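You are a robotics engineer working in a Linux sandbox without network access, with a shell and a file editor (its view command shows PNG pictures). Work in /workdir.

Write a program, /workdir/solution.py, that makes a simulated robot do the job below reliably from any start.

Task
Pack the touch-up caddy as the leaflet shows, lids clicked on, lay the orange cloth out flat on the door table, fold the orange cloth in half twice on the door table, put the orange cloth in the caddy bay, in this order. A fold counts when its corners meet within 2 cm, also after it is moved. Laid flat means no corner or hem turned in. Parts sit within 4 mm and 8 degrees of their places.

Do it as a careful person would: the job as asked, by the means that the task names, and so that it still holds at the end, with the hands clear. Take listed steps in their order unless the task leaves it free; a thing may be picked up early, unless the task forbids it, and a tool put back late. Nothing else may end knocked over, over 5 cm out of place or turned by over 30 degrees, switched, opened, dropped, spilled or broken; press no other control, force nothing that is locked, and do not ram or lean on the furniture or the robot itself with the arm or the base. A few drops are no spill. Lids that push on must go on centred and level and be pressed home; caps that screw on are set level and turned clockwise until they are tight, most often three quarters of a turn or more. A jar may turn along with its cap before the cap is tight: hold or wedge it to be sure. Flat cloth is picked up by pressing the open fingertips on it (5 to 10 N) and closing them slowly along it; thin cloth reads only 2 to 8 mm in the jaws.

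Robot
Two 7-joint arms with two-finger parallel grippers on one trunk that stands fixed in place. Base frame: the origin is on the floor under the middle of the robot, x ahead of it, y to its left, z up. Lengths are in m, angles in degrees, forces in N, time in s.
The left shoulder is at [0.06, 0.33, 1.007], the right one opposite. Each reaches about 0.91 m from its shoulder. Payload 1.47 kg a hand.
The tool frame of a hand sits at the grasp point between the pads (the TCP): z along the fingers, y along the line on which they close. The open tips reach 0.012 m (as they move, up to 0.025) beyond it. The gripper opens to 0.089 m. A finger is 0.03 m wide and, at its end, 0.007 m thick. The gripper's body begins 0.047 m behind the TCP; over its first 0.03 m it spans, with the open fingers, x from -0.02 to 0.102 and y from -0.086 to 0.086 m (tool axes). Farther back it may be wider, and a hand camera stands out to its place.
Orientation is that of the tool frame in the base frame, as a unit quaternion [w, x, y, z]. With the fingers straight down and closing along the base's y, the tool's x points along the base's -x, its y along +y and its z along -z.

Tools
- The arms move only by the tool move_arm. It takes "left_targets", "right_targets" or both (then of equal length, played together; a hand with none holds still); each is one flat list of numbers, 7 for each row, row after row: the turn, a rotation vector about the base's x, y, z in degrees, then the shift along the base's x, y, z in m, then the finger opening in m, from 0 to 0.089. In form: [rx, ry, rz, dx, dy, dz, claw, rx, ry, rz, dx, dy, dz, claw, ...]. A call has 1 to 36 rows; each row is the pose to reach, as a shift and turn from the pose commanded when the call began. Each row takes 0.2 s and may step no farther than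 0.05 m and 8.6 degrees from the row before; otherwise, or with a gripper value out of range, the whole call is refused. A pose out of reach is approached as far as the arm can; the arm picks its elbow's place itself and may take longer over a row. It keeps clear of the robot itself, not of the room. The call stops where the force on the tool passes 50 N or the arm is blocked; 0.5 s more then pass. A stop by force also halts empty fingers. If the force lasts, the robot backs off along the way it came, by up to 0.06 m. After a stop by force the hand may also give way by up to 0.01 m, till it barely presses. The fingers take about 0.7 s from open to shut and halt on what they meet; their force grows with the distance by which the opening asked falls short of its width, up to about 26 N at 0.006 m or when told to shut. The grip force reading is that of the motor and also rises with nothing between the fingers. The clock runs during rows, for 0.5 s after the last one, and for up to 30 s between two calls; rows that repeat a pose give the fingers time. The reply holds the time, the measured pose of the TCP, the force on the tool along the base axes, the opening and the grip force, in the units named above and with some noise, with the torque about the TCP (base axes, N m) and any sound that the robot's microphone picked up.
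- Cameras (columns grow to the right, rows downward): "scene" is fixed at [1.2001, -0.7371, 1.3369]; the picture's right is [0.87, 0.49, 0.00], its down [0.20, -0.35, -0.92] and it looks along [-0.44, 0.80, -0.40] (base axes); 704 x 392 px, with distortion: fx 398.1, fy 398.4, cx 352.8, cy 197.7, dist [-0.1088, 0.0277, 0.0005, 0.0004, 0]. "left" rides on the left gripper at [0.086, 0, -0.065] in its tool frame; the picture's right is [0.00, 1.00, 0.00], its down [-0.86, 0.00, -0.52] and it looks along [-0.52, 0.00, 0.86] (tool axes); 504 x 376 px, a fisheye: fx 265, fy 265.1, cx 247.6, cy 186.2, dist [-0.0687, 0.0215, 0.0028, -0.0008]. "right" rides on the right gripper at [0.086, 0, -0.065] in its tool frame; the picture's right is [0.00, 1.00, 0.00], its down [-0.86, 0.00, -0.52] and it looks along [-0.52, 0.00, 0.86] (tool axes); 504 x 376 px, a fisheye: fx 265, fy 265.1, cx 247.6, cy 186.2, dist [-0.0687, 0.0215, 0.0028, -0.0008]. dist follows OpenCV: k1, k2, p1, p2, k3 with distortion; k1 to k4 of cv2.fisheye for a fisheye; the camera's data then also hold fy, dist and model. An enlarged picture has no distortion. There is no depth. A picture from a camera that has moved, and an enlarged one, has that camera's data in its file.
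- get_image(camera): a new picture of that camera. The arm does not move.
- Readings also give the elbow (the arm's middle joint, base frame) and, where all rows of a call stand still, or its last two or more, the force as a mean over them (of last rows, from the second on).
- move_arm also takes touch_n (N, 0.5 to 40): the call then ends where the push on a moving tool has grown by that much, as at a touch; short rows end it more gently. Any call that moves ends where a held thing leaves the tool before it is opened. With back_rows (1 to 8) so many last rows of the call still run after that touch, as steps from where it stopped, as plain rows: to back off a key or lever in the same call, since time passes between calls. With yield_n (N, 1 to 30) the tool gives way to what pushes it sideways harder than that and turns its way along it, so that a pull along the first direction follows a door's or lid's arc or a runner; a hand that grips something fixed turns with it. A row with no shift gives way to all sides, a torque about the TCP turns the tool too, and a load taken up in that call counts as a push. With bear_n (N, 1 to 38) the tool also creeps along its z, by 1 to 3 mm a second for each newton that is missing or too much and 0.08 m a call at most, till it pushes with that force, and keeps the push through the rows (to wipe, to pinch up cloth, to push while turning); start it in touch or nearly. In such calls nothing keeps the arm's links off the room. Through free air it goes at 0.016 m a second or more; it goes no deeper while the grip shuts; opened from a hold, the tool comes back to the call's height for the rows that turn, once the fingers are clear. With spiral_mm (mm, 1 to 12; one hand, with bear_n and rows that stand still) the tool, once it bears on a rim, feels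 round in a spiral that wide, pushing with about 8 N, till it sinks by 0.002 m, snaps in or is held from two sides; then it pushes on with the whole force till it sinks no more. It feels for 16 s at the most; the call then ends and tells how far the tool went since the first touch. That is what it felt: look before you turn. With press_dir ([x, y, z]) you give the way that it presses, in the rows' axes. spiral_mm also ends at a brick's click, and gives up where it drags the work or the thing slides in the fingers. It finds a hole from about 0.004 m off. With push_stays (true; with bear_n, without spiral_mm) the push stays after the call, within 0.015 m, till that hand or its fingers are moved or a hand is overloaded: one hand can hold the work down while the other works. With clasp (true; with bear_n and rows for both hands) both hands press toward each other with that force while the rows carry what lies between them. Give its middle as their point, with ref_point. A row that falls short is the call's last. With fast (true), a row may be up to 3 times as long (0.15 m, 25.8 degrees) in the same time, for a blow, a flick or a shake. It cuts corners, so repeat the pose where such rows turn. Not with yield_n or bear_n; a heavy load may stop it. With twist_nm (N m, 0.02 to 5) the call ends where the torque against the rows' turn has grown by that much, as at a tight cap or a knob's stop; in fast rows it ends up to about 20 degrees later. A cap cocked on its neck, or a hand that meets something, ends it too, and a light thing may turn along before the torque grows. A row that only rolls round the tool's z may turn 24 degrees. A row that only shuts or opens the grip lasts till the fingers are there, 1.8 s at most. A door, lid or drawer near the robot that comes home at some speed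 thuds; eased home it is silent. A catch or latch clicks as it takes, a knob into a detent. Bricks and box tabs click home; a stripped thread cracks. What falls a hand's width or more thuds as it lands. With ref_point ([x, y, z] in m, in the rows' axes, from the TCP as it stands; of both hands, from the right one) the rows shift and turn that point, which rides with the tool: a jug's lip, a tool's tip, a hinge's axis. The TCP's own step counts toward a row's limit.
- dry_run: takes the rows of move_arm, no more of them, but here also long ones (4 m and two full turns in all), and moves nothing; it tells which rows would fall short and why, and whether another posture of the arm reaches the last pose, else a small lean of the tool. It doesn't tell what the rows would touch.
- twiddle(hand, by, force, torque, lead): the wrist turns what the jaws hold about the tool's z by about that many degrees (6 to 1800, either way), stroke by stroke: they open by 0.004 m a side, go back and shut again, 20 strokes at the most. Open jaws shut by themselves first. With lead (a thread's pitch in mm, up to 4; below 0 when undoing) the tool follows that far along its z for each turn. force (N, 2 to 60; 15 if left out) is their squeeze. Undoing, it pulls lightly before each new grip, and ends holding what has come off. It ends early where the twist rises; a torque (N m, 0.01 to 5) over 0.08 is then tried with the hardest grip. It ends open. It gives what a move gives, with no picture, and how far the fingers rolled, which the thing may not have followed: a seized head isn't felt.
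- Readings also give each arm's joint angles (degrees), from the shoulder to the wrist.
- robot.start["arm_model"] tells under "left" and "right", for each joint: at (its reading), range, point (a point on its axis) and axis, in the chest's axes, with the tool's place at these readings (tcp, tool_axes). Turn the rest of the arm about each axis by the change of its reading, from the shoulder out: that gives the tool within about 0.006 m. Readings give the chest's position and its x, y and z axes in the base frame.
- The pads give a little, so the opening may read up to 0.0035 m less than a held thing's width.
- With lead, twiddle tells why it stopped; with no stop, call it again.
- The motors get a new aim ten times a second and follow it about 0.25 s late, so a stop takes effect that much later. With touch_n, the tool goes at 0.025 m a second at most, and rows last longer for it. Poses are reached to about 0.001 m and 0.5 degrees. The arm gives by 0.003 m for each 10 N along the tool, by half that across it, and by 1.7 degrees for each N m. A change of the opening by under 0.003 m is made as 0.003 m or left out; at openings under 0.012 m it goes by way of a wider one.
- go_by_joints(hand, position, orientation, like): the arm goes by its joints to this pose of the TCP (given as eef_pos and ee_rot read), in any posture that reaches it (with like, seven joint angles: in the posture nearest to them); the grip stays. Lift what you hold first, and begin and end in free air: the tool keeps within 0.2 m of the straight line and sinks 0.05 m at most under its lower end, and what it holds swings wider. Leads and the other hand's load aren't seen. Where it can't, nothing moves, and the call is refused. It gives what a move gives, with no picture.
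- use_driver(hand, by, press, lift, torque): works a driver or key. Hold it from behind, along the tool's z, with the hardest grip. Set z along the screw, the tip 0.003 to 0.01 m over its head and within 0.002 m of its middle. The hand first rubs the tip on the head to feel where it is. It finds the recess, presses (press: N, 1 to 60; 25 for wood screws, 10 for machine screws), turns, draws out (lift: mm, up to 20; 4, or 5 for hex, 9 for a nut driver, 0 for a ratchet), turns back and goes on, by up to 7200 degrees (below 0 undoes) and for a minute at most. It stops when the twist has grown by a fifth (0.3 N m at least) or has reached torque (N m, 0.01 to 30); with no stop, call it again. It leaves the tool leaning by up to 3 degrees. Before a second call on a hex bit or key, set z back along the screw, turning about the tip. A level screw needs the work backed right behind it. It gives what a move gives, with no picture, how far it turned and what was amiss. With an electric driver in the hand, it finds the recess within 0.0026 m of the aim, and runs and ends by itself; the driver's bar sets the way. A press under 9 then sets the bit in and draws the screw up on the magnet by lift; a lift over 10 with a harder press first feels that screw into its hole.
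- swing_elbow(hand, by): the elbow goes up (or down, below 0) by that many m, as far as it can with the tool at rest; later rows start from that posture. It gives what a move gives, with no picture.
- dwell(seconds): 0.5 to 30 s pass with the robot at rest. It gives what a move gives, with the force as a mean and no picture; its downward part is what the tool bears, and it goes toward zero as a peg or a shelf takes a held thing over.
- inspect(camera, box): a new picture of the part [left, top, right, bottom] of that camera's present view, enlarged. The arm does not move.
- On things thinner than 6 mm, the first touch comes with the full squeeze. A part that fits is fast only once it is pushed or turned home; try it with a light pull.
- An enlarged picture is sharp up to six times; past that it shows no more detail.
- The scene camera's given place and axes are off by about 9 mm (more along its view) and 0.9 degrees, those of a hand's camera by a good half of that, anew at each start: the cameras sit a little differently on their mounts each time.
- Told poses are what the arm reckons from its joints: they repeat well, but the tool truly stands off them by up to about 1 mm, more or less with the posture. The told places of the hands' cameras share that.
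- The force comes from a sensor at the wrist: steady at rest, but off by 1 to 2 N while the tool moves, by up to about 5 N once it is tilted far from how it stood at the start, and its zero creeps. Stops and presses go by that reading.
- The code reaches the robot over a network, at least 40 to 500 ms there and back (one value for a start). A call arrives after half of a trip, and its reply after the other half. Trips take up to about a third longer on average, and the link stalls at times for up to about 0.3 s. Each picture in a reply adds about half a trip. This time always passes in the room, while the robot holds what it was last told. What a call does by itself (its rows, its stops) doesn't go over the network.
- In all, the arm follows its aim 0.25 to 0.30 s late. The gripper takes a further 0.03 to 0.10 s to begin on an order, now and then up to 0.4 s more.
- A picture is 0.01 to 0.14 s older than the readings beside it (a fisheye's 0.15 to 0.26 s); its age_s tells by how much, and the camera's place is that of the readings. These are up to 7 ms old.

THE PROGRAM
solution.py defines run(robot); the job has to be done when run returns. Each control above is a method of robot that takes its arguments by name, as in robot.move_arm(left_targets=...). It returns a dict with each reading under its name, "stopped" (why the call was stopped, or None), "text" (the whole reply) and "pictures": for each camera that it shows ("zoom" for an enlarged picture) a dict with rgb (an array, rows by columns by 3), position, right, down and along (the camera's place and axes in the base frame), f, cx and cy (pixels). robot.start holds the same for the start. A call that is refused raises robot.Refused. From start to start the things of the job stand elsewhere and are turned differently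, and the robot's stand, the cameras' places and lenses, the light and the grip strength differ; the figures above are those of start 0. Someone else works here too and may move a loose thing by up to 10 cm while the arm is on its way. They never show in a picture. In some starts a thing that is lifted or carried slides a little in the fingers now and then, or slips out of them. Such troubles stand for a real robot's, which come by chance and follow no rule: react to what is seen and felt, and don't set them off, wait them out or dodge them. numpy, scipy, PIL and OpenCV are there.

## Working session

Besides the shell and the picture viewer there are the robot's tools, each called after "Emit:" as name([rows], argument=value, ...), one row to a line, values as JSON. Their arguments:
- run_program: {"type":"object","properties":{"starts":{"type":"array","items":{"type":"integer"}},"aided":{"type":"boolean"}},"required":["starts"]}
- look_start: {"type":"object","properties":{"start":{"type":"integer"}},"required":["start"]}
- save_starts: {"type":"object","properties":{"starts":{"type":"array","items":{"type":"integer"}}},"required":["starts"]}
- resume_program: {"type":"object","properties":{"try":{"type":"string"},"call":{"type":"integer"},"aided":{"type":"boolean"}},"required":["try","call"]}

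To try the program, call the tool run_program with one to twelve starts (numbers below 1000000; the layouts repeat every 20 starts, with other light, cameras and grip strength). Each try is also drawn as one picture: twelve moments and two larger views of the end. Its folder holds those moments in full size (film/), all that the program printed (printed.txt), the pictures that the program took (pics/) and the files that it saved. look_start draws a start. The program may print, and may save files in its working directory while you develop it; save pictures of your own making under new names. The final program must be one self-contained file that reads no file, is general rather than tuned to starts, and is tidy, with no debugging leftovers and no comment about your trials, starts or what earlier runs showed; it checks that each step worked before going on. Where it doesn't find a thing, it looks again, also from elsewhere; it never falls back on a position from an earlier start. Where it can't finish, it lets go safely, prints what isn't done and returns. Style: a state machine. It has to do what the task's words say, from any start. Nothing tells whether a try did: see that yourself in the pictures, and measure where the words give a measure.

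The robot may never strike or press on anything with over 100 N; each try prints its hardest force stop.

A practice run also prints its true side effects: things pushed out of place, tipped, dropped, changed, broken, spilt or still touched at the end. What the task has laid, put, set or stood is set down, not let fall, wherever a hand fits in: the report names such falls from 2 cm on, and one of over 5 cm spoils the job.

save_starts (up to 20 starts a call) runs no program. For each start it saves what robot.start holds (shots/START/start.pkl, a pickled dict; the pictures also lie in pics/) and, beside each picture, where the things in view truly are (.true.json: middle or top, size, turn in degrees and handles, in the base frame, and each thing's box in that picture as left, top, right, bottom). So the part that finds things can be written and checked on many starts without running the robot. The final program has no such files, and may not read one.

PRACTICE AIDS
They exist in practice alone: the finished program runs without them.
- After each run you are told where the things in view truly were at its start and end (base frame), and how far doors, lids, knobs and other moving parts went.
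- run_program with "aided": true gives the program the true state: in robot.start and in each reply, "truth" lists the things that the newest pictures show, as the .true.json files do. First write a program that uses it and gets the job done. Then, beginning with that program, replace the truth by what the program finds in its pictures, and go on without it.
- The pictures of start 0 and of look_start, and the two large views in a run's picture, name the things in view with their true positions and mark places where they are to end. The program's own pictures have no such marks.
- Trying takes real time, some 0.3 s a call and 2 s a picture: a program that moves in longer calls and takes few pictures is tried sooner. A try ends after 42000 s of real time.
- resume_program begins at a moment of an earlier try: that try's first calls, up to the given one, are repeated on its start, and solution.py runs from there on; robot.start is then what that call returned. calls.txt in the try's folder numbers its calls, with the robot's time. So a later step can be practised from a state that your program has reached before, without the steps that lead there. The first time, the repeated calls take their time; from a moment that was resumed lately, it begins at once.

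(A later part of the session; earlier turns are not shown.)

```bash
cd /workdir; cat src/f_pack.py
```

```text
# ---------------------------------------------------------------- the job, as states that each return the next one

@dataclass(eq=False)
class Seat:
    kind: Kind
    colour: str
    spot: np.ndarray   # in the rack's frame
    tries: int = 0
    filled: bool = False


class Packing:
    """The states that find the caddy and pack it."""

    PECKS = np.vstack([np.zeros((1, 2)), 0.0011 * along(np.arange(0, 360, 60)), 0.002 * along(np.arange(15, 360, 36))])

    def __init__(self, job):
        self.job, self.rig, self.eye, self.arm = job, job.rig, job.eye, job.rig.left
        self.seats, self.loose, self.strays = [], [], []
        self.doubtful, self.overview = [], None    # parts that are not where they were; the view that showed it
        self.seat = self.way = None                # the seat being filled, and how
        self.span = self.opening = self.load = self.held = None   # of the part in the hand
        self.refused = []                          # where lids that did not go on were set down
        self.missed = []                           # where parts could not be taken
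        self.facing = UP                           # the top of the stray part that was set down last
        self.vain_looks = self.rescues = 0
        self.chance = np.random.default_rng(0)

    def goal(self, seat):
        return np.array([*placed(self.job.rack, seat.spot), self.job.rack[2]])

    def middle(self, seat):
        """Where the middle of a part is that has fallen into the seat."""
        return at(self.goal(seat), seat.kind.home + seat.kind.height / 2 + 0.002 * (seat.kind is LID))

    def free_seats(self, kind, colour):
        return [seat for seat in self.seats if seat.kind is kind and seat.colour == colour and not seat.filled]

    def known(self):
        return [Part(s.kind, s.colour, self.goal(s), s.kind.home) for s in self.seats if s.filled] + self.loose + self.strays

    def obstacles(self, but=None):
        return np.vstack([caddy_cloud(self.job.rack)] + [part.cloud() for part in self.known() if part is not but])

    def travel(self, p, R, claw, *then, **options):
        """Rises over the parts and goes to a pose, turning the way round that the wrist can."""
        high = at(self.arm.p, max(self.arm.p[2], 1.0))
        halfway = tool(*(angles(self.arm.R) + angles(R)) / 2)
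        return self.rig.go(self.arm, (high, None), ((high + p) / 2, halfway), (p, R, claw), *then, **options)

    # ---- looking

    def look_down(self, xy, half, z, yaw=10.0):
        """A close view from straight above a spot."""
        self.travel(*self.eye.pose(at(xy, 1.11), yaw, 28), 0.07, still=1)
        return self.eye.look(xy, half, z)

    def refit_rack(self, view, reaches):
        rack, _, agreeing = fit_rims([view.picture], self.eye.mount, RACK_RIMS, self.job.rack, RACK_TOP, reaches)
        dbg('   rack', (rack - self.job.rack) * [1e3, 1e3, 1], round(agreeing, 2))  #dbg
        if agreeing > 0.4:
            self.job.rack = rack
        return agreeing > 0.4

    def find_caddy(self):
        for y in (0.6, 0.35, 0.75, 0.1):
            self.rig.go(self.arm, self.eye.pose([0.55, y, 1.33], 0, 28), still=1)
            view = self.eye.look((0.62, y), (0.2, 0.3))
            self.job.rack = spot_rack(view, (0.62, y), (0.22, 0.35))
            if self.job.rack is not None and self.calibrate(view):
                return self.survey_parts
        raise Trouble('the caddy was not found')

    def calibrate(self, far_view):
        """Finds the camera's mount and the rack's pose from views at several turns, and lists the seats."""
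        pictures = [far_view.picture]
        for y, yaw in ((0.06, 0), (0.0, 75), (0.0, -40), (-0.06, 0)):
            self.rig.go(self.arm, self.eye.pose(at(placed(self.job.rack, (0.02, y)), 1.11), self.job.rack[2] + yaw, 25), still=2)
            pictures.append(self.eye.look(placed(self.job.rack, (0.018, 0)), (0.05, 0.12), RACK_TOP).picture)
        rack, mount, agreeing = fit_rims(pictures, np.zeros(6), RACK_RIMS, self.job.rack, RACK_TOP, (0.008, 0.005, 0.003, 0.0015, 0.001), True)
        dbg('rack', rack, mount, agreeing)  #dbg
        if agreeing < 0.7:
            return False
        self.job.rack, self.eye.mount = rack, mount
        view = View(far_view.picture, mount)
        self.job.wood = wood_tint(view, rack)
        columns = list(zip(read_strips(view, self.job.wood, rack), COLUMNS))
        self.seats = ([Seat(STICK, paint, np.array([SLOT_X, y])) for paint, y in columns] + [Seat(JAR, paint, np.array([0, y])) for paint, y in columns]
                      + [Seat(LID, 'black', np.array([0, y])) for y in COLUMNS] + [Seat(MARKER, 'walnut', np.array([0, MARKER_Y]))])
        return True

    def survey_parts(self):
        """Lists the loose parts in and around the caddy; each look that misses a part is made from another side."""
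        job, first = self.job, self.overview is None
        middle = placed(job.rack, ((-0.09, 0.02), (-0.05, 0.14), (0.05, 0.02), (0.08, 0.18))[self.vain_looks % 4])
        self.travel(*self.eye.pose(at(middle - (0.02, 0), 1.29), 0, 25), WIDE, still=1)
        self.rig.raise_elbow(self.arm)
        view = self.eye.look(middle, 0.22)
        rough = spot_rack(view, middle, 0.3) if not self.refit_rack(view, (0.003, 0.0015)) else None
        if rough is not None:
            job.rack = rough
            self.refit_rack(view, (0.004, 0.002))
        self.loose = [part for part in self.loose if spot_part(view, job.wood, part.kind, part.colour, part.pose, 0.005, part.top) is not None]
        self.overview, self.seat, self.strays, self.doubtful = (view, middle), None, [], []
        marks = [Part(STICK, '', at(placed(job.rack, (STRIP_X, y)), job.rack[2]), RACK_TOP - STICK.height) for y in COLUMNS]
        marks += [Part(MARKER, '', at(placed(job.rack, (0, MARKER_Y)), 0), RACK_TOP - MARKER.height)] + self.known()
        lacking = Counter((s.kind, s.colour) for s in self.seats if not s.filled) - Counter((part.kind, part.colour) for part in self.loose)
        for kind, colour in sorted(lacking.elements(), key=lambda sort: -sort[0].width):
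            z = BAY_FLOOR + kind.height
            pose = spot_part(view, job.wood, kind, colour, middle, 0.22, z, marks)
            if pose is not None:
                foot = ground(job.rack, pose)
                pose[:2] = view.points(view.pixels(at(pose, z)), foot + kind.height)
                marks.append(Part(kind, colour, pose, foot))
            if first and pose is not None:
                self.loose.append(marks[-1])
            else:
                self.doubtful.append((kind, colour, pose))
        dbg('loose', [(p.kind.name[0], p.colour[:2], np.round(p.pose[:2], 3).tolist()) for p in self.loose] if first else len(self.loose), 'doubt', [(k.name, c, p) for k, c, p in self.doubtful])  #dbg
        return self.examine if self.doubtful else self.check_rack

    def misses(self, xy):
        return sum(length(xy[:2] - spot) < 0.015 for spot in self.missed)

    def sight(self, views, kind, colour, centre, half):
        axis = UP if kind.round else at(along(self.job.rack[2] + 90), 0)
        homes = [np.r_[self.middle(seat), axis] for seat in self.free_seats(kind, colour)]
        return Sighting(views, self.job.wood, self.job.rack, self.known()).find(kind, colour, centre, half, homes, 1.0 if self.misses(centre) % 2 else 0.91)

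    def sight_closely(self, kind, colour, xy):
        views = []
        for aside in ((-0.02, -0.08), (-0.08, 0), (-0.02, 0.08)):
            place = np.maximum(xy[:2] + aside, (TABLE_NEAR + 0.02, self.job.rack[1] - 0.25))   # clear of the robot and of the leaflet
            self.travel(*self.eye.pose(at(place, 1.13), 10, 28), WIDE, still=1)
            views.append(self.eye.look(xy, 0.07, RACK_TOP))
        dbg_views(self, views, kind, colour, xy)  #dbg
        return self.sight(views, kind, colour, xy, 0.03)

    def examine(self):
        """Looks from three sides at a part that has moved or fallen: it may stand as it should, sit in its seat, or have strayed."""
        kind, colour, guess = self.doubtful.pop(0)
        view, middle = self.overview
        far = self.sight([view], kind, colour, middle, 0.22)
        spots = [xy for xy in (guess, far and far.middle) if xy is not None] + [self.goal(seat) for seat in self.free_seats(kind, colour)]
        stray = next(filter(None, (self.sight_closely(kind, colour, xy) for xy in spots)), None)
        if stray:
            part, floor = stray.as_part(), ground(self.job.rack, stray.middle)
            seat = min(self.free_seats(kind, colour), key=lambda seat: length(self.middle(seat) - stray.middle))
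            by_the_strips = kind is STICK and floor == RACK_TOP
            if stray.slant < 7 and length(self.middle(seat) - stray.middle) < 0.003:
                self.seat = seat
            elif stray.slant < 0.5 and abs(part.foot - floor) < 0.001 and not by_the_strips and not self.misses(stray.middle):
                self.loose.append(part)
            else:
                stray.axis = -stray.axis if kind is LID and stray.slant > 70 and stray.axis @ self.facing < 0 else stray.axis
                self.strays.append(stray)
            dbg('   EXAMINED', kind.name, colour, stray.middle, stray.axis, 'seat' if self.seat else 'stray' if stray in self.strays else 'loose', true_near(self.eye.truth, stray.middle))  #dbg
        else: dbg('   NOT FOUND', kind.name, colour)  #dbg
        if self.doubtful:
            return self.examine
        return self.press_lid if self.seat and self.seat.kind is LID else self.check_rack

    def check_rack(self):
        """Measures the rack from close by, and sees whether the part just let go sits in its seat."""
        seat = self.seat
        view = self.look_down(self.goal(seat) if seat else placed(self.job.rack, (0.02, 0)), (0.07, 0.19), RACK_TOP)
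        steady = self.refit_rack(view, (0.002, 0.001))
        if seat:
            top = seat.kind.home + seat.kind.height
            view = self.eye.look(self.goal(seat), 0.045, top)
            pose = spot_part(view, self.job.wood, seat.kind, seat.colour, self.goal(seat), 0.006, top)
            if pose is not None:
                pose = measure_part(view, self.eye.mount, Part(seat.kind, seat.colour, pose, seat.kind.home))
                dbg('   seated', (own(self.job.rack, pose) - seat.spot) * 1e3, wrap(pose[2] - self.job.rack[2], 180))  #dbg
                straight = seat.kind.round or abs(wrap(pose[2] - self.job.rack[2], 180)) < 4
                seat.filled = straight and length(own(self.job.rack, pose) - seat.spot) < 0.004
            if not (seat.filled and steady):
                return self.survey_parts
        return self.choose_part

    # ---- taking

    def choose_part(self):
        """Sees to stray parts first. Of the leaflet's present step, it takes the part that is easiest to get at."""
        waiting = [s for s in self.seats if not s.filled]
        if not waiting:
            return self.job.standing.note_place
        step = [s for s in waiting if s.kind is waiting[0].kind and s.tries < 9]
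        if not step or self.rescues > 20:
            raise Trouble(f'the {waiting[0].colour} {waiting[0].kind.name} could not be packed')
        for stray in self.strays:
            hold = plan_hold(self.arm, stray, self.job.rack, self.obstacles(stray), self.chance)
            if (not hold or self.misses(stray.middle) % 3 == 2) and self.nudge(stray.as_part(), stray.as_part().pose, self.obstacles(stray)):
                self.missed.append(stray.middle[:2])
                return self.survey_parts
            if hold:
                return self.take_stray(stray, hold)
        choices = [(plan_transfer(self.arm, part, self.goal(seat), self.obstacles(part)), seat)
                   for seat in step for part in self.loose if part.kind is seat.kind and part.colour == seat.colour]
        if not choices:
            self.vain_looks += 1
            step[0].tries += 1
            return self.survey_parts
        self.way, self.seat = max(choices, key=lambda choice: choice[0].merit - 0.02 * length(choice[0].part.pose[:2] - self.goal(choice[1])[:2]))
        self.seat.tries += 1
        self.vain_looks = 0
        return self.take_part

    def grasp(self, p, R, span, opening, body, slack):
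        """Comes down around the points of a part and shuts the fingers. Lets go again unless they hold something of its width."""
        rig, arm = self.rig, self.arm
        over = p + (body[:, 2].max() - (p + hand_points(opening) @ R.T)[:, 2].min() + 0.008) * UP
        blocked = self.travel(at(p, max(over[2], 1.0)), R, opening, (over, R))
        blocked = blocked or rig.go(arm, (p, R), step=0.005, touch_n=4) or arm.p[2] > p[2] + 0.002
        if not blocked:
            rig.go(arm, (None, None, span - 0.008))
        dbg('   held', blocked, arm.width, (arm.p - p) * 1e3, arm.force)  #dbg
        self.span, self.opening, self.load = arm.width, opening, (body - arm.p) @ arm.R
        if blocked or abs(arm.width - span) > slack:
            self.missed.append(body.mean(0)[:2])
            self.release()
            return False
        return True

    def release(self):
        self.rig.go(self.arm, (None, None, self.opening), (None, None), (self.arm.p + 0.03 * UP, None))

    def take_part(self):
        arm, part = self.arm, self.way.part
        dbg('==', part.kind.name, part.colour, self.rig.reply['time_s'])  #dbg
        self.loose.remove(part)
        view = self.look_down(part.pose, 0.05, part.top, self.way.take_yaw)
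        pose = spot_part(view, self.job.wood, part.kind, part.colour, part.pose, 0.008, part.top)
        if pose is None:
            dbg('   GONE')  #dbg
            self.missed.append(part.pose[:2])
            return self.survey_parts
        part.pose = pose
        part.pose = measure_part(view, self.eye.mount, part)
        self.way = way = plan_transfer(arm, part, self.goal(self.seat), self.obstacles())
        dbg('   at', part.pose, 'room %.4f' % way.room, way.turn, way.tilt, round(way.shift, 3), round(way.take_yaw), true_near(self.eye.truth, part.pose))  #dbg
        if way.room < 0.001:
            if self.nudge(part, self.goal(self.seat), self.obstacles()):
                return self.survey_parts
            return self.move_part(part, UP if part.kind.round else at(along(part.pose[2] + 90), 0))
        if not self.grasp(*way.hand(part.pose, part.foot, way.take_yaw), way.span, way.opening, part.cloud(), 0.002):
            return self.survey_parts
        self.held = (at(part.pose, part.foot) - arm.p) @ arm.R * (1, 0, 1), arm.R
        return self.seat_part

    def nudge(self, part, goal, cloud):
        """Slides a part that the fingers cannot get around into the open. False if there is no way."""
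        rig, arm = self.rig, self.arm
        nudge = plan_nudge(arm, part, goal, cloud)
        if nudge:
            (p, R), shift = nudge
            self.rescues += 1
            self.travel(at(p, 1.0), R, 0, (p + 0.012 * UP, R))
            rig.go(arm, (p - 0.004 * UP, R), step=0.004, touch_n=2)
            dbg('   nudge', shift, (arm.p - p) * 1e3, arm.force)  #dbg
            rig.go(arm, (arm.p + shift, None), step=0.005, bear_n=2.5, press_dir=[0, 0, -1])
            rig.go(arm, (arm.p + 0.03 * UP, None))
        return bool(nudge)

    def move_part(self, part, axis):
        """Deals with a part that cannot go straight into its seat as with a stray one that has this axis."""
        stray = Stray(part.kind, part.colour, at(part.pose, part.foot + part.kind.height / 2), axis, 0.0)
        hold = plan_hold(self.arm, stray, self.job.rack, self.obstacles(), self.chance)
        return self.take_stray(stray, hold) if hold else self.survey_parts

    def take_stray(self, stray, hold):
        """Takes a stray part, rights it as far as the wrist allows, and sets it down in the open."""
        dbg('== STRAY', stray.kind.name, stray.colour, self.rig.reply['time_s'], angles(hold.R), hold.span, hold.opening, hold.last_tilt)  #dbg
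        self.rescues += 1
        self.strays, stray.axis = [other for other in self.strays if other is not stray], hold.axis
        if self.grasp(hold.p, hold.R, hold.span, hold.opening, stray.cloud(), 0.005):
            self.opening, self.missed = hold.span + 0.012, []
            if stray.kind is STICK and 20 < stray.slant < 70:   # its lower end may be under the rim of a hole
                self.rig.go(self.arm, (self.arm.p + at(0.01 * along(heading(hold.axis)), 0.01), None), step=0.005)
            self.set_down(hold.last_tilt)
            self.facing = self.arm.R @ hold.R.T @ hold.axis
        return self.survey_parts

    # ---- carrying and seating

    def holds(self):
        return abs(self.arm.width - self.span) < 0.002

    def holding(self, xy, z, yaw):
        """Hand pose that has the held part's foot there."""
        foot, taken = self.held
        R = Rot.from_euler('z', yaw - 90 - heading(taken[:, 1]), degrees=True).as_matrix() @ taken
        return at(xy, z) - R @ foot, R

    def foot(self):
        return self.arm.p + self.arm.R @ self.held[0]

    def carry(self, relief, end, gate, margin):
        """Takes the held part to just over a pose, no higher than the things on the way ask for. False if it was lost or stopped."""
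        arm = self.arm
        route = plan_carry(relief, np.vstack([self.load, hand_points(self.span)]), (arm.p, arm.R), end, gate, margin)
        route = dbg_carry(self, route)  #dbg
        stopped = self.rig.go(arm, *route, step=0.025)
        if stopped: dbg('   CARRY', stopped[:60], self.arm.width)  #dbg
        return not stopped and self.holds()

    def set_down(self, tilt):
        """Lowers the held part on to open ground, with the hand at that tilt, and lets go."""
        rig, arm, relief = self.rig, self.arm, Relief(self.job.rack, self.obstacles())
        end = plan_set_down(arm, relief, self.job.rack, self.load, self.opening, tilt)
        if end and self.holds():
            self.carry(relief, end, (arm.p[:2] + end[0][:2]) / 2, 0.012)
        if self.holds():
            rig.go(arm, (arm.p + (TABLE - 0.012 - (arm.p + self.load @ arm.R.T)[:, 2].min()) * UP, None), step=0.004, touch_n=3)
        dbg('   set down', end and (end[0], angles(end[1]), (arm.p - end[0]) * 1e3), self.holds())  #dbg
        self.release()

    def seat_part(self):
        """Lowers the part into its seat; where it lands on the rim, it is lifted and tried a little aside."""
        rig, arm, rack, kind, goal = self.rig, self.arm, self.job.rack, self.seat.kind, self.goal(self.seat)
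        end = self.holding(goal, kind.mouth + 0.002, self.way.leave_yaw)
        gate = end[0][:2] + placed(rack, (-0.065, self.seat.spot[1])) - goal[:2]
        if not self.carry(Relief(rack, self.obstacles()), end, gate, 0.008):
            return self.put_down
        bottom = kind.mouth - 0.004 if kind is STICK else kind.home
        rig.go(arm, end, step=0.005, touch_n=3)
        for count, peck in enumerate(self.PECKS):
            aim = goal[:2] + turned(peck, goal[2])
            aside = at(aim - self.foot()[:2], 0)
            if count:
                rig.go(arm, (arm.p + 0.003 * UP, None))
            rig.go(arm, (arm.p + aside, None), (arm.p + aside + (bottom - self.foot()[2]) * UP, None), step=0.004, touch_n=3)
            if count in (0, 16) or self.foot()[2] < kind.entered: dbg('   peck', count, (self.foot() - at(goal, kind.mouth)) * 1e3, arm.width, str(heard(rig))[:40])  #dbg
            if not self.holds():
                break
            if self.foot()[2] < kind.entered:
                self.release()
                return self.press_lid if kind is LID else self.check_rack
        return self.put_down

    def put_down(self):
        """Sets a part that would not go in down, so that it can be taken afresh. A lid that fails twice is upside down and is turned over."""
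        part, held = self.way.part, self.holds()
        dbg('   PUT DOWN', self.arm.width)  #dbg
        self.set_down(self.way.tilt)
        if held and part.kind is LID:
            twice = any(length(part.pose[:2] - xy) < 0.01 for xy in self.refused)
            xy = (self.arm.p + self.arm.R @ self.load.mean(0))[:2]
            if twice:
                return self.move_part(Part(LID, part.colour, at(xy, 0), ground(self.job.rack, xy)), -UP)
            self.refused.append(xy)
        return self.survey_parts

    def press_lid(self):
        """Presses on the lid's middle with the fingertips, harder and harder, until it snaps home. A lid that does not is taken off again."""
        rig, arm, goal, top = self.rig, self.arm, self.goal(self.seat), LID.home + LID.height
        yaw = angles(arm.R)[0]
        tilt = arm.least_tilt(goal[:2] + HALF_FINGER * along(yaw), top - 0.04, yaw)
        p, R = tip_pose(goal[:2] + min(0.004 * tilt, HALF_FINGER) * along(yaw), top, yaw, tilt, 0.008)
        for force in (24, 38, None):
            rig.go(arm, (p + 0.014 * UP, R, 0.008), (p + 0.007 * UP, R), still=1)
            if force:
                rig.go(arm, (None, None), still=force // 3, bear_n=force, press_dir=[0, 0, -1])
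            else:
                rig.go(arm, (p - 0.036 * UP, None), step=0.003, still=1)
            dbg('   thumb', force, tilt, (arm.p - p) * 1e3, arm.force, heard(rig))  #dbg
            home = 'snap' in rig.reply['text'] or 'click' in rig.reply['text']
            rig.go(arm, (arm.p + 0.055 * UP, None), step=0.015)
            if home:
                return self.check_rack
        return self.move_part(Part(LID, self.seat.colour, goal, LID.home + 0.002), UP)
```

```bash
cd /workdir; cat src/c_parts.py src/c_strays.py src/d_stand.py
```

```text
# ---------------------------------------------------------------- the parts

# The least and the greatest tints of each shade on a part's top, against those of the bare wood.
SHADES = {'white': ((-0.22, -0.3, 0.15), (-0.14, -0.21, 0.9)), 'sage': ((-0.46, 0.0, -0.3), (-0.33, 0.08, 0.25)),
          'walnut': ((0.15, -0.03, -0.9), (0.28, 0.18, -0.35)), 'black': ((-0.22, -0.32, -1.8), (-0.11, -0.19, -0.35)),
          'blue': ((-0.8, -0.9, -1.0), (-0.2, -0.42, 0.2))}
PAINTS = 'white', 'sage', 'walnut'


@dataclass(frozen=True)
class Kind:
    name: str
    length: float
    width: float
    height: float
    grip: float      # height of the fingertips over the part's foot
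    mouth: float     # z of the foot as it enters its seat
    entered: float   # z of the foot when it is surely in
    home: float      # z of the foot when it is home

    @property
    def round(self):
        return self.length == self.width

    def rims(self):
        return circle(0, self.width / 2, 36) if self.round else rectangle(np.zeros(2), [self.width / 2, self.length / 2])

    def depth(self, xy):
        """How far points of the part's own frame lie inside its outline."""
        if self.round:
            return self.width / 2 - np.linalg.norm(xy, axis=-1)
        return (np.array([self.width, self.length]) / 2 - abs(xy)).min(-1)


STICK = Kind('stick', 0.048, 0.014, 0.014, 0.0045, RACK_TOP, 0.902, 0.898)
JAR = Kind('jar', 0.035, 0.035, 0.043, 0.0215, RACK_TOP, 0.896, BAY_FLOOR)
LID = Kind('lid', 0.037, 0.037, 0.012, 0.002, 0.928, 0.925, 0.920)
MARKER = Kind('marker', 0.015, 0.015, 0.072, 0.053, RACK_TOP, 0.896, BAY_FLOOR)
JAR_NECK = circle(0, 0.0163, 36)


@dataclass(eq=False)
class Part:
    kind: Kind
    colour: str
    pose: np.ndarray
    foot: float

    @property
    def top(self):
        return self.foot + self.kind.height

    def cloud(self):
        rim = self.kind.rims()[:, :2]
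        if not self.kind.round:
            rim = np.vstack([rim, np.array([(a, b) for a in (-0.5, 0.5) for b in (-0.5, 0.5)]) * [self.kind.width, self.kind.length]])
        return np.vstack([at(placed(self.pose, rim), z) for z in np.linspace(self.top, self.foot, 2 + int(self.kind.height / 0.006))])


def ground(rack, xy, play=None):
    """Height of what a loose part stands on. With a play, the rack's holes, that much wider, and its slots count as well."""
    x, y = np.moveaxis(own(rack, xy), -1, 0)
    holes = play is not None and (np.hypot(x, wrap(y, PITCH)) < 0.0185 + play) | (np.hypot(x, y - MARKER_Y) < 0.008 + play)
    slots = play is not None and (abs(x - SLOT_X) < 0.009) & (abs(wrap(y, PITCH)) < 0.026)
    return np.select([(abs(y) > 0.116) | (abs(x + 0.085) > 0.145), (x < -0.025) | holes, slots], [TABLE, BAY_FLOOR, STICK.home], RACK_TOP)[()]


def wood_tint(view, rack):
    spots = np.array([[(x, y) for x in np.linspace(-0.22, 0.05, 40)] for y in np.linspace(-0.14, 0.14, 40)])
    colours = view.colours(at(placed(rack, spots), BAY_FLOOR)).reshape(-1, 3)
    return np.median(tints(colours[colours[:, 0] > 30]), 0)


def likeness(rgb, wood, colour, shades=SHADES):
    """From 0 to 1: how well pixels match a shade."""
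    tint = tints(rgb) - wood
    miss = (((tint - np.clip(tint, *shades[colour])) / (0.07, 0.1, 0.25)) ** 2).sum(-1)
    if colour == 'walnut':   # is redder than wood in the shade
        miss += (np.minimum(tint[..., 0] - 0.6 * tint[..., 1] - 0.11, 0) / 0.05) ** 2
    return 1 / (1 + miss ** 2).astype(np.float32)


def spot_part(view, wood, kind, colour, centre, half, z, known=()):
    """Pose of the best match for the top of such a part, at height z within the patch and not on a known part, or None."""
    plan = Map(view, centre, np.add(half, 0.032), z, 0.002)
    like = likeness(plan.rgb, wood, colour)
    if kind is JAR:
        white = likeness(plan.rgb, wood, 'white')
        like = (like >= np.max([likeness(plan.rgb, wood, paint) for paint in PAINTS], 0)).astype(np.float32)
    free = (abs(plan.grid - centre[:2]) < half).all(-1)
    pixels = view.pixels(at(plan.grid, z))
    for part in known:
        free &= part.kind.depth(own(part.pose, view.points(pixels, part.top))) < -0.003
    offsets = -plan.cell * np.moveaxis(np.indices((33, 33)) - 16, 0, -1)

    def mean(image, area):
        return cv2.filter2D(image, -1, area.astype(np.float32) / area.sum())

    best = 0.52, None
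    for yaw in [0] if kind.round else range(-90, 90, 6):
        depth = kind.depth(turned(offsets, -yaw))
        around = abs(depth + 0.004) < 0.002
        if kind is JAR:
            score = np.minimum(mean(like, depth > 0.01), mean(white, abs(depth - 0.0027) < 0.001)) - 0.7 * mean(white, around)
        else:
            score = mean(like, depth > 0.001) - mean(like, around)
        score = np.where(free, score, 0)
        if score.max() > best[0]:
            best = score.max(), np.array([*plan.grid.reshape(-1, 2)[score.argmax()], yaw])
    spot_part.score = best[0]  #dbg
    return best[1]


def measure_part(view, mount, part):
    """Exact pose of a part from a view straight above it."""
    return fit_rims([view.picture], mount, JAR_NECK if part.kind is JAR else part.kind.rims(), part.pose, part.top, (0.003, 0.0015))[0]


def read_strips(view, wood, rack):
    """The paint that the colour strip of each column asks for."""
    spots = np.array([[(STRIP_X, y + d) for d in np.linspace(-0.015, 0.015, 9)] for y in COLUMNS])
    colours = view.colours(at(placed(rack, spots), RACK_TOP))
    return max(permutations(PAINTS), key=lambda paints: sum(likeness(c, wood, paint).mean() for c, paint in zip(colours, paints)))


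# ---------------------------------------------------------------- how to take a part

@dataclass
class Transfer:
    part: Part
    turn: float       # of the tool against the part
    tilt: float
    shift: float      # of the fingers along the tool's x
    span: float       # of the part between the fingers
    take_yaw: float = 0.0   # of the tool
    leave_yaw: float = 0.0
    room: float = -1.0
    merit: float = -np.inf

    @property
    def opening(self):
        return self.span + (0.014 if self.part.kind.round else 0.007)

    def hand(self, xy, foot, yaw):
        R = tool(yaw, self.tilt)
        tips = at(xy[:2] + self.shift * along(yaw), foot + self.part.kind.grip + HALF_FINGER * R[2, 0])
        return tips - tip_length(self.span) * R[:, 2], R


def caddy_cloud(rack):
    walls = [BAY_MIDDLE + (BAY_HALF + grown) * np.array(side) for grown in (0, 0.006)
             for s in np.linspace(-1, 1, 60) for side in ((s, -1), (s, 1), (-1, s), (1, s))]
    walls += [(x, y) for x in np.arange(-0.025, 0.061, 0.003) for y in (-0.116, 0.116)]
    walls += [(0.06, y) for y in np.arange(-0.116, 0.116, 0.003)]
    return np.vstack([at(placed(rack, walls), z) for z in (RACK_TOP, RACK_TOP - 0.008)])


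def near(cloud, xy, radius):
    return np.vstack([cloud[np.linalg.norm(cloud[:, :2] - xy[:2], axis=1) < radius], np.zeros(3)])


class Relief:
    """The heights of the table and of what stands on it, each widened by a margin."""

    CELL, HALF = 0.002, 0.5

    def __init__(self, rack, cloud):
        self.corner = rack[:2] - self.HALF
        count = int(2 * self.HALF / self.CELL)
        grid = self.corner + self.CELL * np.moveaxis(np.indices((count, count)), 0, -1)
        heights = np.where(grid[..., 0] > TABLE_NEAR - 0.01, ground(rack, grid), 0.0)
        np.maximum.at(heights, self.cells(cloud), cloud[:, 2])
        self.heights = cv2.dilate(heights, cv2.getStructuringElement(cv2.MORPH_ELLIPSE, (7, 7)))

    def cells(self, points):
        return tuple(np.moveaxis(np.clip((points[..., :2] - self.corner) / self.CELL + 0.5, 0, 2 * self.HALF / self.CELL - 1).astype(int), -1, 0))

    def lift(self, points):
        """How far a body has to rise for its points to be above everything."""
        return (self.heights[self.cells(points)] - points[..., 2]).max(-1)


def hand_points(opening, with_joint=True):
    """Points of the fingers, the gripper's body, the wrist and its joint in the tool's frame."""
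    fingers = [(x, side * (opening / 2 + thick * (0.0075 + 0.5 * behind)), tip_length(opening) - behind)
               for x, side, thick, behind in product((-0.014, 0, 0.014), (-1, 1), (0, 1), np.linspace(0, 0.055, 6))]
    across = np.linspace(-0.086, 0.086, 10)
    body = [*product(np.linspace(-0.025, 0.105, 8), across, [-0.047]), *product([-0.05], across, np.linspace(-0.075, -0.25, 10))]
    return np.array(fingers + body + list(product([-0.12], 0.7 * across, (-0.22, -0.25, -0.28))) * with_joint)


def plan_carry(relief, points, start, end, gate, margin):
    """Poses that take a body with these points of the tool's frame from one pose to another, low and around the tall things.

    The way may bend near its start, and at the gate. The hand does its turning where it is the least tilted."""
    first, change = angles(start[1]), angles(end[1]) - angles(start[1])
    asides = [[]] + [[start[0][:2] + far * along(angle)] for far, angle in product((0.03, 0.06), range(0, 360, 30))]
    routes = []
    for aside, gates in product(asides, ([], [gate])):
        corners = np.array([start[0][:2], *aside, *gates, end[0][:2]])
        run = np.r_[0, np.cumsum(length(np.diff(corners, axis=0)) + 1e-6)]
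        shares = np.linspace(0, 1, 2 + int(max(run[-1] / 0.015, abs(change * (1, 2)).max() / 7.5)))
        places = at(np.stack([np.interp(shares * run[-1], run, axis) for axis in corners.T], 1), 0.0)
        turns = np.array([tool(*first + change * (share, share ** 2 if change[1] > 0 else share * (2 - share))) for share in shares])
        body = places[:, None] + points @ turns.transpose(0, 2, 1)
        places[:, 2] = maximum_filter1d(relief.lift(body), 3) + margin
        cost = ((places[:, 2] + body[..., 2].min(1) - TABLE + 0.02) ** 2).mean() * (run[-1] + 0.015) * (0.85 if gates else 1)
        routes.append((cost, list(zip(places, turns))))
    return min(routes, key=lambda route: route[0])[1]


def plan_set_down(arm, relief, rack, load, opening, tilt):
    """The pose that has a held part, given by points of the tool's frame, on open ground in the bay or else beside the caddy; or None."""
    grid = np.array(list(product(np.arange(-0.205, -0.04, 0.01), np.arange(-0.085, 0.22, 0.01))))
    spots, floors = placed(rack, grid), ground(rack, placed(rack, grid))
    best = -np.inf, None
    for yaw in range(-45, 61 if tilt > 40 else 121, 15):
        R = tool(yaw, tilt)
        part = load @ R.T
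        foot = at(part.mean(0), part[:, 2].min())
        places = at(spots, floors) - foot
        room = sum(np.cumprod([relief.lift(at(spots[:, None] + part[::3, :2] - foot[:2] + margin * unit(part[::3, :2] - foot[:2]), floors[:, None])) < 0.001
                               for margin in (0, 0.008, 0.016, 0.024, 0.032)], 0))
        fits = (room > 1) & (relief.lift(places[:, None] + hand_points(opening) @ R.T) < -0.0005)
        merits = room - 12 * length(places - arm.p) - 2.0 * (floors < BAY_FLOOR) - abs(yaw - angles(arm.R)[0]) / 150
        for i in np.flatnonzero(fits & (merits > best[0])):
            if merits[i] > best[0] and arm.reaches(places[i], R, 0.615):
                best = merits[i], (places[i], R)
    return best[1]


def plan_transfer(arm, part, goal, cloud):
    """The grasp that has room around the fingers and lets the arm reach both the part and its goal (x, y, yaw)."""
    kind, cloud = part.kind, near(cloud, part.pose, 0.16)
    best = Transfer(part, 0, 0, 0, 0)

    def yaws(way, pose, foot):
        options = np.arange(-75.0, 106, 15) if kind.round else [wrap(pose[2] + way.turn, 180) + k for k in (0, 180)]
        return [yaw for yaw in options if -75 <= yaw <= 115 and arm.reaches(*way.hand(pose, foot, yaw))]

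    for turn, span in [(0, kind.length)] if kind.round else [(0, kind.length), (90, kind.width)]:
        for tilt, shift in product(range(0, 40, 3), [0.0] if kind.round else np.arange(-0.012, 0.0181, 0.003)):
            way = Transfer(part, turn, tilt, shift, span)
            cost = 0.06 * abs(shift - (0 if kind.round else 0.0003 * tilt)) + 3e-5 * tilt
            enough = 0.006 if kind.round else 0.002
            leave_yaws = yaws(way, goal, kind.mouth) if enough - cost > best.merit else []
            for yaw in yaws(way, part.pose, part.foot) if leave_yaws else []:
                room = clearance(*way.hand(part.pose, part.foot, yaw), way.opening, cloud)
                merit = min(room, enough) - cost - 5e-6 * abs(yaw - 10)
                if merit > best.merit:
                    best = Transfer(part, turn, tilt, shift, span, yaw, min(leave_yaws, key=lambda y: abs(y - 10)), room, merit)
    return best


def plan_nudge(arm, part, goal, cloud):
    """How to slide a hemmed-in part under the shut fingertips to where it can be taken: (hand pose, shift), or None."""
    cloud = near(cloud, part.pose, 0.19)
    presses = []
    for yaw, offset in product(range(-45, 91, 15), product((-0.005, 0, 0.005), repeat=2)):
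        lean = arm.least_tilt(part.pose[:2] + 0.02 * along(yaw), part.top, yaw)
        if lean < 36:
            spot = part.pose[:2] + offset + min(0.0015 * lean, HALF_FINGER - 0.002) * along(yaw)
            pose = tip_pose(spot, part.top, yaw, lean, 0)
            presses.append((min(clearance(*pose, 0, cloud), 0.002) - 0.1 * np.linalg.norm(offset) - 3e-5 * lean, pose))
    pose = max(presses, key=lambda press: press[0])[1] if presses else None
    low = cloud[cloud[:, 2] > part.foot + 0.001]
    for distance in (0.015, 0.03) if presses else ():
        choices = []
        for shift in distance * along(np.arange(0, 360, 30)):
            depths = [part.kind.depth(own(part.pose, low[:, :2] - s * shift)).max(initial=-1) for s in (0, 0.5, 1)]
            if max(depths[1:]) < min(depths[0], -0.004) + 0.001 and arm.reaches(pose[0] + at(shift, 0), pose[1]):
                way = plan_transfer(arm, Part(part.kind, part.colour, part.pose + at(shift, 0), part.foot), goal, cloud)
                choices.append((way.merit - 0.1 * depths[2], way.room, shift))
        if choices and max(choices, key=lambda choice: choice[0])[1] > 0.002:
            return pose, at(max(choices, key=lambda choice: choice[0])[2], 0)
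    return None


# ---------------------------------------------------------------- parts in any pose

# Outlines as rows of (radius, height, shade from there on), round the axis that points to the part's top or along a stick.
PROFILES = {STICK: [(0, 0, 0), (0.008, 0, 0), (0.008, 0.048, 0), (0, 0.048, 0)],
            JAR: [(0, 0, 0), (0.0175, 0, 0), (0.0175, 0.036, 0), (0.0155, 0.036, 'white'), (0.0155, 0.043, 'white'), (0.0125, 0.043, 0), (0, 0.043, 0)],
            LID: [(0, 0, 0), (0.0185, 0, 0), (0.0185, 0.012, 0), (0, 0.012, 0)],
            MARKER: [(0, 0, 'blue'), (0.007, 0, 'blue'), (0.007, 0.048, 0), (0.0075, 0.048, 0), (0.0075, 0.072, 0), (0, 0.072, 0)]}
FLANK_SHADES = {**SHADES, 'white': ((-0.22, -0.3, -0.1), (-0.1, -0.15, 0.9)), 'sage': ((-0.46, 0.0, -0.7), (-0.19, 0.16, 0.3)),
                'walnut': ((0.15, -0.05, -1.3), (0.36, 0.27, -0.3))}   # a part's sides mirror the wood and lie in the shade
< truncated lines 290-312 >
... rows are two directions across each axis, and the axis."""
    across = unit(np.cross(axes, (0.3, 0.5, -0.8)))
    return np.stack([across, np.cross(axes, across), axes], -2)


@dataclass(eq=False)
class Stray:
    """A part that may lie or lean in any way."""

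    kind: Kind
    colour: str
    middle: np.ndarray
    axis: np.ndarray
    score: float

    def cloud(self):
        return self.middle + surface(self.kind, 400)[0] @ frames(self.axis)

    @property
    def slant(self):
        """By how many degrees it differs from standing as it should."""
        rise = np.degrees(np.arcsin(self.axis[2]))
        return 90 - rise if self.kind.round else abs(rise)

    def as_part(self):
        """The part itself if it stands as it should, else the box in which it lies."""
        kind, cloud = self.kind, self.cloud()
        if self.slant > 30:
            kind = Kind(kind.name, np.ptp(cloud[:, :2] @ along(heading(self.axis))), kind.width, np.ptp(cloud[:, 2]), 0.0045, RACK_TOP, RACK_TOP, RACK_TOP)
        return Part(kind, self.colour, at(self.middle, 0 if kind.round else wrap(heading(self.axis) - 90, 180)), self.middle[2] - kind.height / 2)


class Sighting:
    """Several views of a patch, with how much each pixel speaks for each shade."""

    def __init__(self, views, wood, rack, known):
        self.views, self.rack, self.maps = views, rack, []
        self.chance = np.random.default_rng(0)
        for view in views:
            rgb = view.picture['rgb'].astype(np.float32)
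            pixels = np.dstack(np.indices(rgb.shape[:2])[::-1])
            right, down = np.moveaxis((pixels - view.middle) / view.picture['f'], -1, 0)
            blind = (down > 0.13) & (abs(right) > 0.45 - down) | (view.points(pixels, TABLE)[..., 0] < TABLE_NEAR)   # the fingers, the floor
            speaks = {shade: likeness(rgb, wood, shade, FLANK_SHADES) - 0.5 for shade in SHADES}
            speaks['white'] = 0.47 * speaks['white'] + 0.53 * (likeness(rgb, wood, 'white') - 0.5)   # dust on the table is whitish too
            self.maps.append({shade: np.pad(np.where(blind, -0.2, cv2.GaussianBlur(image, (0, 0), 1.5)), (0, 1), constant_values=-0.2) for shade, image in speaks.items()})
        for y in COLUMNS:
            self.strike(at(placed(rack, rectangle([STRIP_X, y], [0.006, 0.027])), RACK_TOP), SHADES)
        for part in known:
            self.strike(part.cloud(), shades_of(part.kind, part.colour))

    def strike(self, cloud, shades):
        """Makes the pixels of a known thing speak neither for its shades nor against others, which it may hide."""
        for view, maps in zip(self.views, self.maps):
            hull = cv2.convexHull(view.pixels(cloud).round().astype(np.int32))
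            for shade, image in maps.items():
                area = cv2.fillPoly(np.zeros(image.shape, np.uint8), [hull], 1) > 0
                image[area] = -0.02 if shade in shades else np.maximum(image[area], -0.1)

    @staticmethod
    def values(image, pixels):
        return image[np.clip(pixels[..., 1] + 0.5, -1, image.shape[0] - 1).astype(int), np.clip(pixels[..., 0] + 0.5, -1, image.shape[1] - 1).astype(int)]

    def scores(self, kind, colour, poses, count):
        """For poses (middle, axis), the area in square millimetres by which the pictures speak for such a part. Upright faces mirror the wood and count for little."""
        points, normals, shades, area = surface(kind, count)
        turns = frames(unit(poses[:, 3:]))
        points, normals = poses[:, None, :3] + points @ turns, normals @ turns
        weights = np.clip((1.0 if kind is LID else 0.3) + 2 * normals[..., 2], 0.1, 1)
        rise = points[..., 2] - ground(self.rack, points, 0.005)
        total = -1.0 * (rise < -0.002).sum(1) - count * 20 * np.maximum(points[..., 2].min(1) - 0.935, 0)   # it neither sinks in nor floats
        for view, maps in zip(self.views, self.maps):
            rays, pixels = view.position - points, view.pixels(points)
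            hidden = (points[..., 2] < RACK_TOP) & (ground(self.rack, points + rays * (RACK_TOP - points[..., 2:]) / rays[..., 2:], 0.0) == RACK_TOP)
            facing = weights * ~hidden * np.maximum((normals * unit(rays)).sum(-1), 0) * ((view.position[2] - RACK_TOP) / rays[..., 2]) ** 2
            for shade in set(shades):
                total += (facing[:, shades == shade] * self.values(maps[shade or colour], pixels[:, shades == shade])).sum(1) * 2 / len(self.views)
        return total * area * 1e6

    def settled(self, kind, poses):
        """The poses made upright, or level for a stick, and put on the ground."""
        axes = np.tile(UP, (len(poses), 1)) if kind.round else unit(poses[:, 3:] * (1, 1, 0))
        return np.hstack([at(poses, ground(self.rack, poses) + kind.height / 2), axes])

    def refine(self, kind, colour, pose, shake, settled=False):
        """The best pose near this one, by ever smaller random steps."""
        for step in shake * 0.72 ** np.arange(int(np.log(shake / 0.0003) / 0.33)):
            poses = pose + self.chance.normal(size=(70, 6)) * step * np.repeat([1, 2 / max(kind.length, kind.height)], 3)
            poses = self.settled(kind, poses) if settled else np.hstack([poses[:, :3], unit(poses[:, 3:])])
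            scores = self.scores(kind, colour, poses, 200)
            pose = poses[scores.argsort()[-5:]].mean(0)
        return Stray(kind, colour, pose[:3], unit(pose[3:]), self.scores(kind, colour, pose[None], 1000)[0])

    def candidates(self, kind, colour, centre, half):
        """Spots that show the part's shades in all the views."""
        grid = np.array(list(product(*(np.arange(c - half, c + half, 0.005) for c in centre[:2]), np.arange(TABLE + 0.01, 0.96, 0.01))))
        votes = 0
        for view, maps in zip(self.views, self.maps):
            image = np.max([maps[shade] for shade in shades_of(kind, colour)], 0)
            votes = votes + self.values(cv2.GaussianBlur(image, (0, 0), kind.width / 4 * view.picture['f'] / (view.position[2] - TABLE)), view.pixels(grid))
        while votes.max() > -0.18 * len(self.views):
            best = grid[votes.argmax()]
            votes[length(grid[:, :2] - best[:2]) < 0.022] = -np.inf
            yield best

    def strewn(self, kind, spots, count):
        """Random poses about each of the spots."""
        axes = unit(self.chance.normal(size=(count * len(spots), 3)) * (1, 1, 0.6))
        middles = np.repeat(spots, count, 0) + self.chance.normal(size=axes.shape) * 0.003
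        return np.hstack([middles + axes * self.chance.normal(size=(len(axes), 1)) * PROFILES[kind][-1][1] / 8, axes])

    def find(self, kind, colour, centre, half, homes=(), trust=0.91):
        """Such a part in the patch, or None. Of poses that reach the share `trust` of the best score, those in its seats come first, then one that stands as it should."""
        spots = [spot - kind.width / 3 * UP for spot in islice(self.candidates(kind, colour, centre, half), 8)]
        if not spots:
            return None
        fits = []
        for _ in range(3):
            poses = self.strewn(kind, spots, 400)
            fits += [self.refine(kind, colour, poses[i], 0.005) for i in self.scores(kind, colour, poses, 80).argsort()[-2:]]
            best = max(fits, key=lambda stray: stray.score)
            fits.append(self.refine(kind, colour, np.r_[best.middle, -best.axis], 0.002))
            spots = [best.middle]
        best = max(fits, key=lambda stray: stray.score)
        best.axis = -best.axis if kind in (LID, STICK) and best.axis[2] < 0 else best.axis
        likely = [Stray(kind, colour, home[:3], home[3:], self.scores(kind, colour, home[None], 1000)[0]) for home in homes]
        likely.append(self.refine(kind, colour, np.r_[best.middle, best.axis], 0.004, True))
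        dbg('    find', kind.name, colour, *[(round(s.score), s.middle, round(s.slant)) for s in (best, *likely[::-1])])  #dbg
        best = next((stray for stray in likely if stray.score > trust * max(best.score, 1)), best)
        return best if best.score > SURE else None


@dataclass
class Hold:
    """A grasp of a stray part, and the tilt of the hand with which it is to be set down."""

    p: np.ndarray
    R: np.ndarray
    span: float
    opening: float
    axis: np.ndarray   # of the part, once the jaws have lined it up
    last_tilt: float


def jaw_ways(stray, yaw):
    """How level jaws close on a part: its lined-up axis, the span, the opening, the points that they may touch and the change of tilt that rights it; or None."""
    kind, long, closing = stray.kind, PROFILES[stray.kind][-1][1], at(along(yaw + 90), 0)
    skew, high = stray.axis @ closing, 0.004 * (kind is STICK and stray.slant < 45) * UP   # a stick has flat sides
    if abs(skew) < 0.52:
        axis = unit(stray.axis - skew * closing)
        pitch = heading((axis[:2] @ along(yaw), axis[2]))
        line = high + np.outer(np.arange(0.001 - long / 2, long / 2 - 0.007 * (kind is JAR), 0.002), axis)
        return axis, kind.width, kind.width + 0.012 + long * abs(skew), line, wrap(70 - pitch) + 20 if kind.round else wrap(-pitch, 180)
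    if abs(skew) > 0.985:
        return np.sign(skew) * closing, long, long + 0.012, high + np.outer(np.arange(-0.005, 0.006, 0.002), at(along(yaw), 0)), 0.0 if stray.slant < 10 else None
    return None


def holds_of(stray, chance):
    """(cost, hold) for all grasps of a stray part. Those that right it cost least, then those that turn it half the way, then those that only move it."""
    offsets = np.array(list(product(np.arange(-0.04, 0.041, 0.004), np.arange(-0.031, 0.025, 0.002))))
    body, settles = stray.cloud() - stray.middle, SETTLES[stray.kind]
    for yaw in wrap(heading(stray.axis) + np.arange(0, 360, 15) - WRIST_MIDDLE) + WRIST_MIDDLE:
        way = jaw_ways(stray, yaw) if abs(yaw - WRIST_MIDDLE) < 160 else None
        for tilt in range(-24, 61 if yaw < 60 else 43, 6) if way else ():
            axis, span, opening, line, turn = way
            last, cost = tilt, 200.0
            if turn is not None:
                aim, slack = (turn, settles) if abs(turn) < 135 else (turn - 90 * np.sign(turn), 8)
                wanted = np.clip(tilt + aim - np.clip(aim, -slack / 2, slack / 2), -24, 72)
                if abs(tilt + aim - wanted) <= slack:
                    last, cost = wanted, 0.4 * abs(tilt + turn - wanted)
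            cost += 700 * (opening - span) + 0.5 * max(last - 45, 0) + 0.1 * max(-tilt - 6, 0) + 0.05 * abs(tilt) + 0.02 * abs(yaw - WRIST_MIDDLE) + chance.normal()
            R, tips = tool(yaw, tilt), at(offsets[:, :1] * along(yaw), offsets[:, 1])
            x, _, z = np.moveaxis((line - tips[:, None]) @ R, -1, 0)
            touching = (abs(x) < HALF_FINGER - 0.002) & (z < -0.001) & (z > -0.028)
            places, hand = tips - tip_length(span) * R[:, 2], hand_points(span, False) @ R.T
            spare = np.min([places @ up + (hand @ up).min() - (body @ up).min() for up in (UP, R @ tool(0, last)[2])], 0)
            for i in np.flatnonzero((touching.sum(1) > (1 if stray.kind is LID else 3)) & (z.min(1) > -0.055) & (spare > 0.002)):
                worth = 1.2 * min(touching[i].sum(), 9) + 400 * min(spare[i], 0.006) - 150 * length(line[touching[i]].mean(0)) - 100 * length(tips[i])
                yield cost - worth, Hold(stray.middle + places[i], R, span, opening, axis, last)


def plan_hold(arm, stray, rack, cloud, chance):
    """The best grasp of a stray part for which the hand has room, or None."""
    inside = (cloud - stray.middle) @ frames(stray.axis).T
    cloud = near(cloud[(length(inside[:, :2]) > stray.kind.width / 2 + 0.002) | (abs(inside[:, 2]) > PROFILES[stray.kind][-1][1] / 2 + 0.002)], stray.middle, 0.35)
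    for _, hold in sorted(holds_of(stray, chance), key=lambda choice: choice[0]):
        if arm.reaches(hold.p, hold.R) and clearance(hold.p, hold.R, hold.opening, cloud) > 0.0015:
            hand = hold.p + hand_points(hold.span) @ hold.R.T
            if (hand[:, 2] > ground(rack, hand) + 0.001).all():
                return hold
    return None


# ---------------------------------------------------------------- the leaflet's stand

# In the stand's own frame x runs away from the robot; the board leans toward the robot, over the base plate.
STAND_HALF = np.array([0.0965, 0.21])
BOARD = np.array([(0.0965, -0.21, TABLE + 0.003), (0.0965, 0.21, TABLE + 0.003), (-0.048, 0.21, TABLE + 0.265), (-0.048, -0.21, TABLE + 0.265)])
PLATE = np.array([(0.0, 0.21, TABLE), (-0.0965, 0.21, TABLE), (-0.0965, -0.21, TABLE), (0.0, -0.21, TABLE)])
GUSSET = np.array([-0.058, -0.126])


def spot_stand(view, wood, corners, centre, half):
    """Pose of the stand, by the white edges that run through these of its corners, or None."""
    tint = tints(cv2.GaussianBlur(view.picture['rgb'].astype(np.float32), (0, 0), 0.7)) - wood
    white = np.clip(-(tint[..., 0] + tint[..., 1]) / 0.3, 0, 1) * (tint[..., 2] > -0.7) * (tint[..., 0] > -0.4)
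    white = np.pad(white, 1)
    edges = list(zip(corners, corners[1:]))
    spots = np.vstack([a + np.linspace(0.08, 0.92, 10)[:, None] * (b - a) for a, b in edges])
    inward = np.repeat([unit(corners.mean(0) - (a + b) / 2) for a, b in edges], 10, 0)
    pose, yaws, score = np.array([*centre, 0.0]), np.arange(-24, 25, 4.0), 0.0
    for cell, reach in ((0.01, 0.012), (0.002, 0.004)):
        places = pose[:2] + np.array(list(product(*(np.arange(-h, h, cell) for h in half))))
        scores = []
        for yaw in yaws:
            inside, outside = [np.clip(view.pixels(at(places[:, None] + turned(rim[:, :2], yaw), rim[:, 2])) + 1.5, 0, np.array(white.shape[::-1]) - 1).astype(int)
                               for rim in (spots + reach * inward, spots - reach * inward)]
            scores.append((white[inside[..., 1], inside[..., 0]] - white[outside[..., 1], outside[..., 0]]).mean(1))
        turn, place = np.unravel_index(np.argmax(scores), np.shape(scores))
        pose, score = np.array([*places[place], yaws[turn]]), max(score, np.max(scores))
        half, yaws = (0.02, 0.02), pose[2] + np.arange(-4, 4.1, 0.5)
    spot_stand.score = score  #dbg
    return pose if score > 0.45 else None


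def stand_cloud(pose):
    """Points of the stand's board, base plate and gussets."""
    rise, side = np.mgrid[0:1:28j, -1:1:31j].reshape(2, -1, 1)
    board = BOARD[0] + rise * (BOARD[3] - BOARD[0]) + (side + 1) * (0, STAND_HALF[1], 0)
    plate = at(np.hstack([2 * rise - 1, side]) * STAND_HALF, TABLE + 0.004)
    gussets = np.hstack([-0.085 + 0.065 * rise, np.sign(side + 0.01) * GUSSET[1], TABLE + 0.21 * rise])
    points = np.vstack([board, plate, gussets])
    return at(placed(pose, points), points[:, 2])


def gusset_hold(pose, back=0.0):
    """Pose of the right hand at the gusset on its side, or that far back from it."""
    R = tool(pose[2], 60)
    return at(placed(pose, GUSSET), TABLE + 0.06) - back * R[:, 2], R
```

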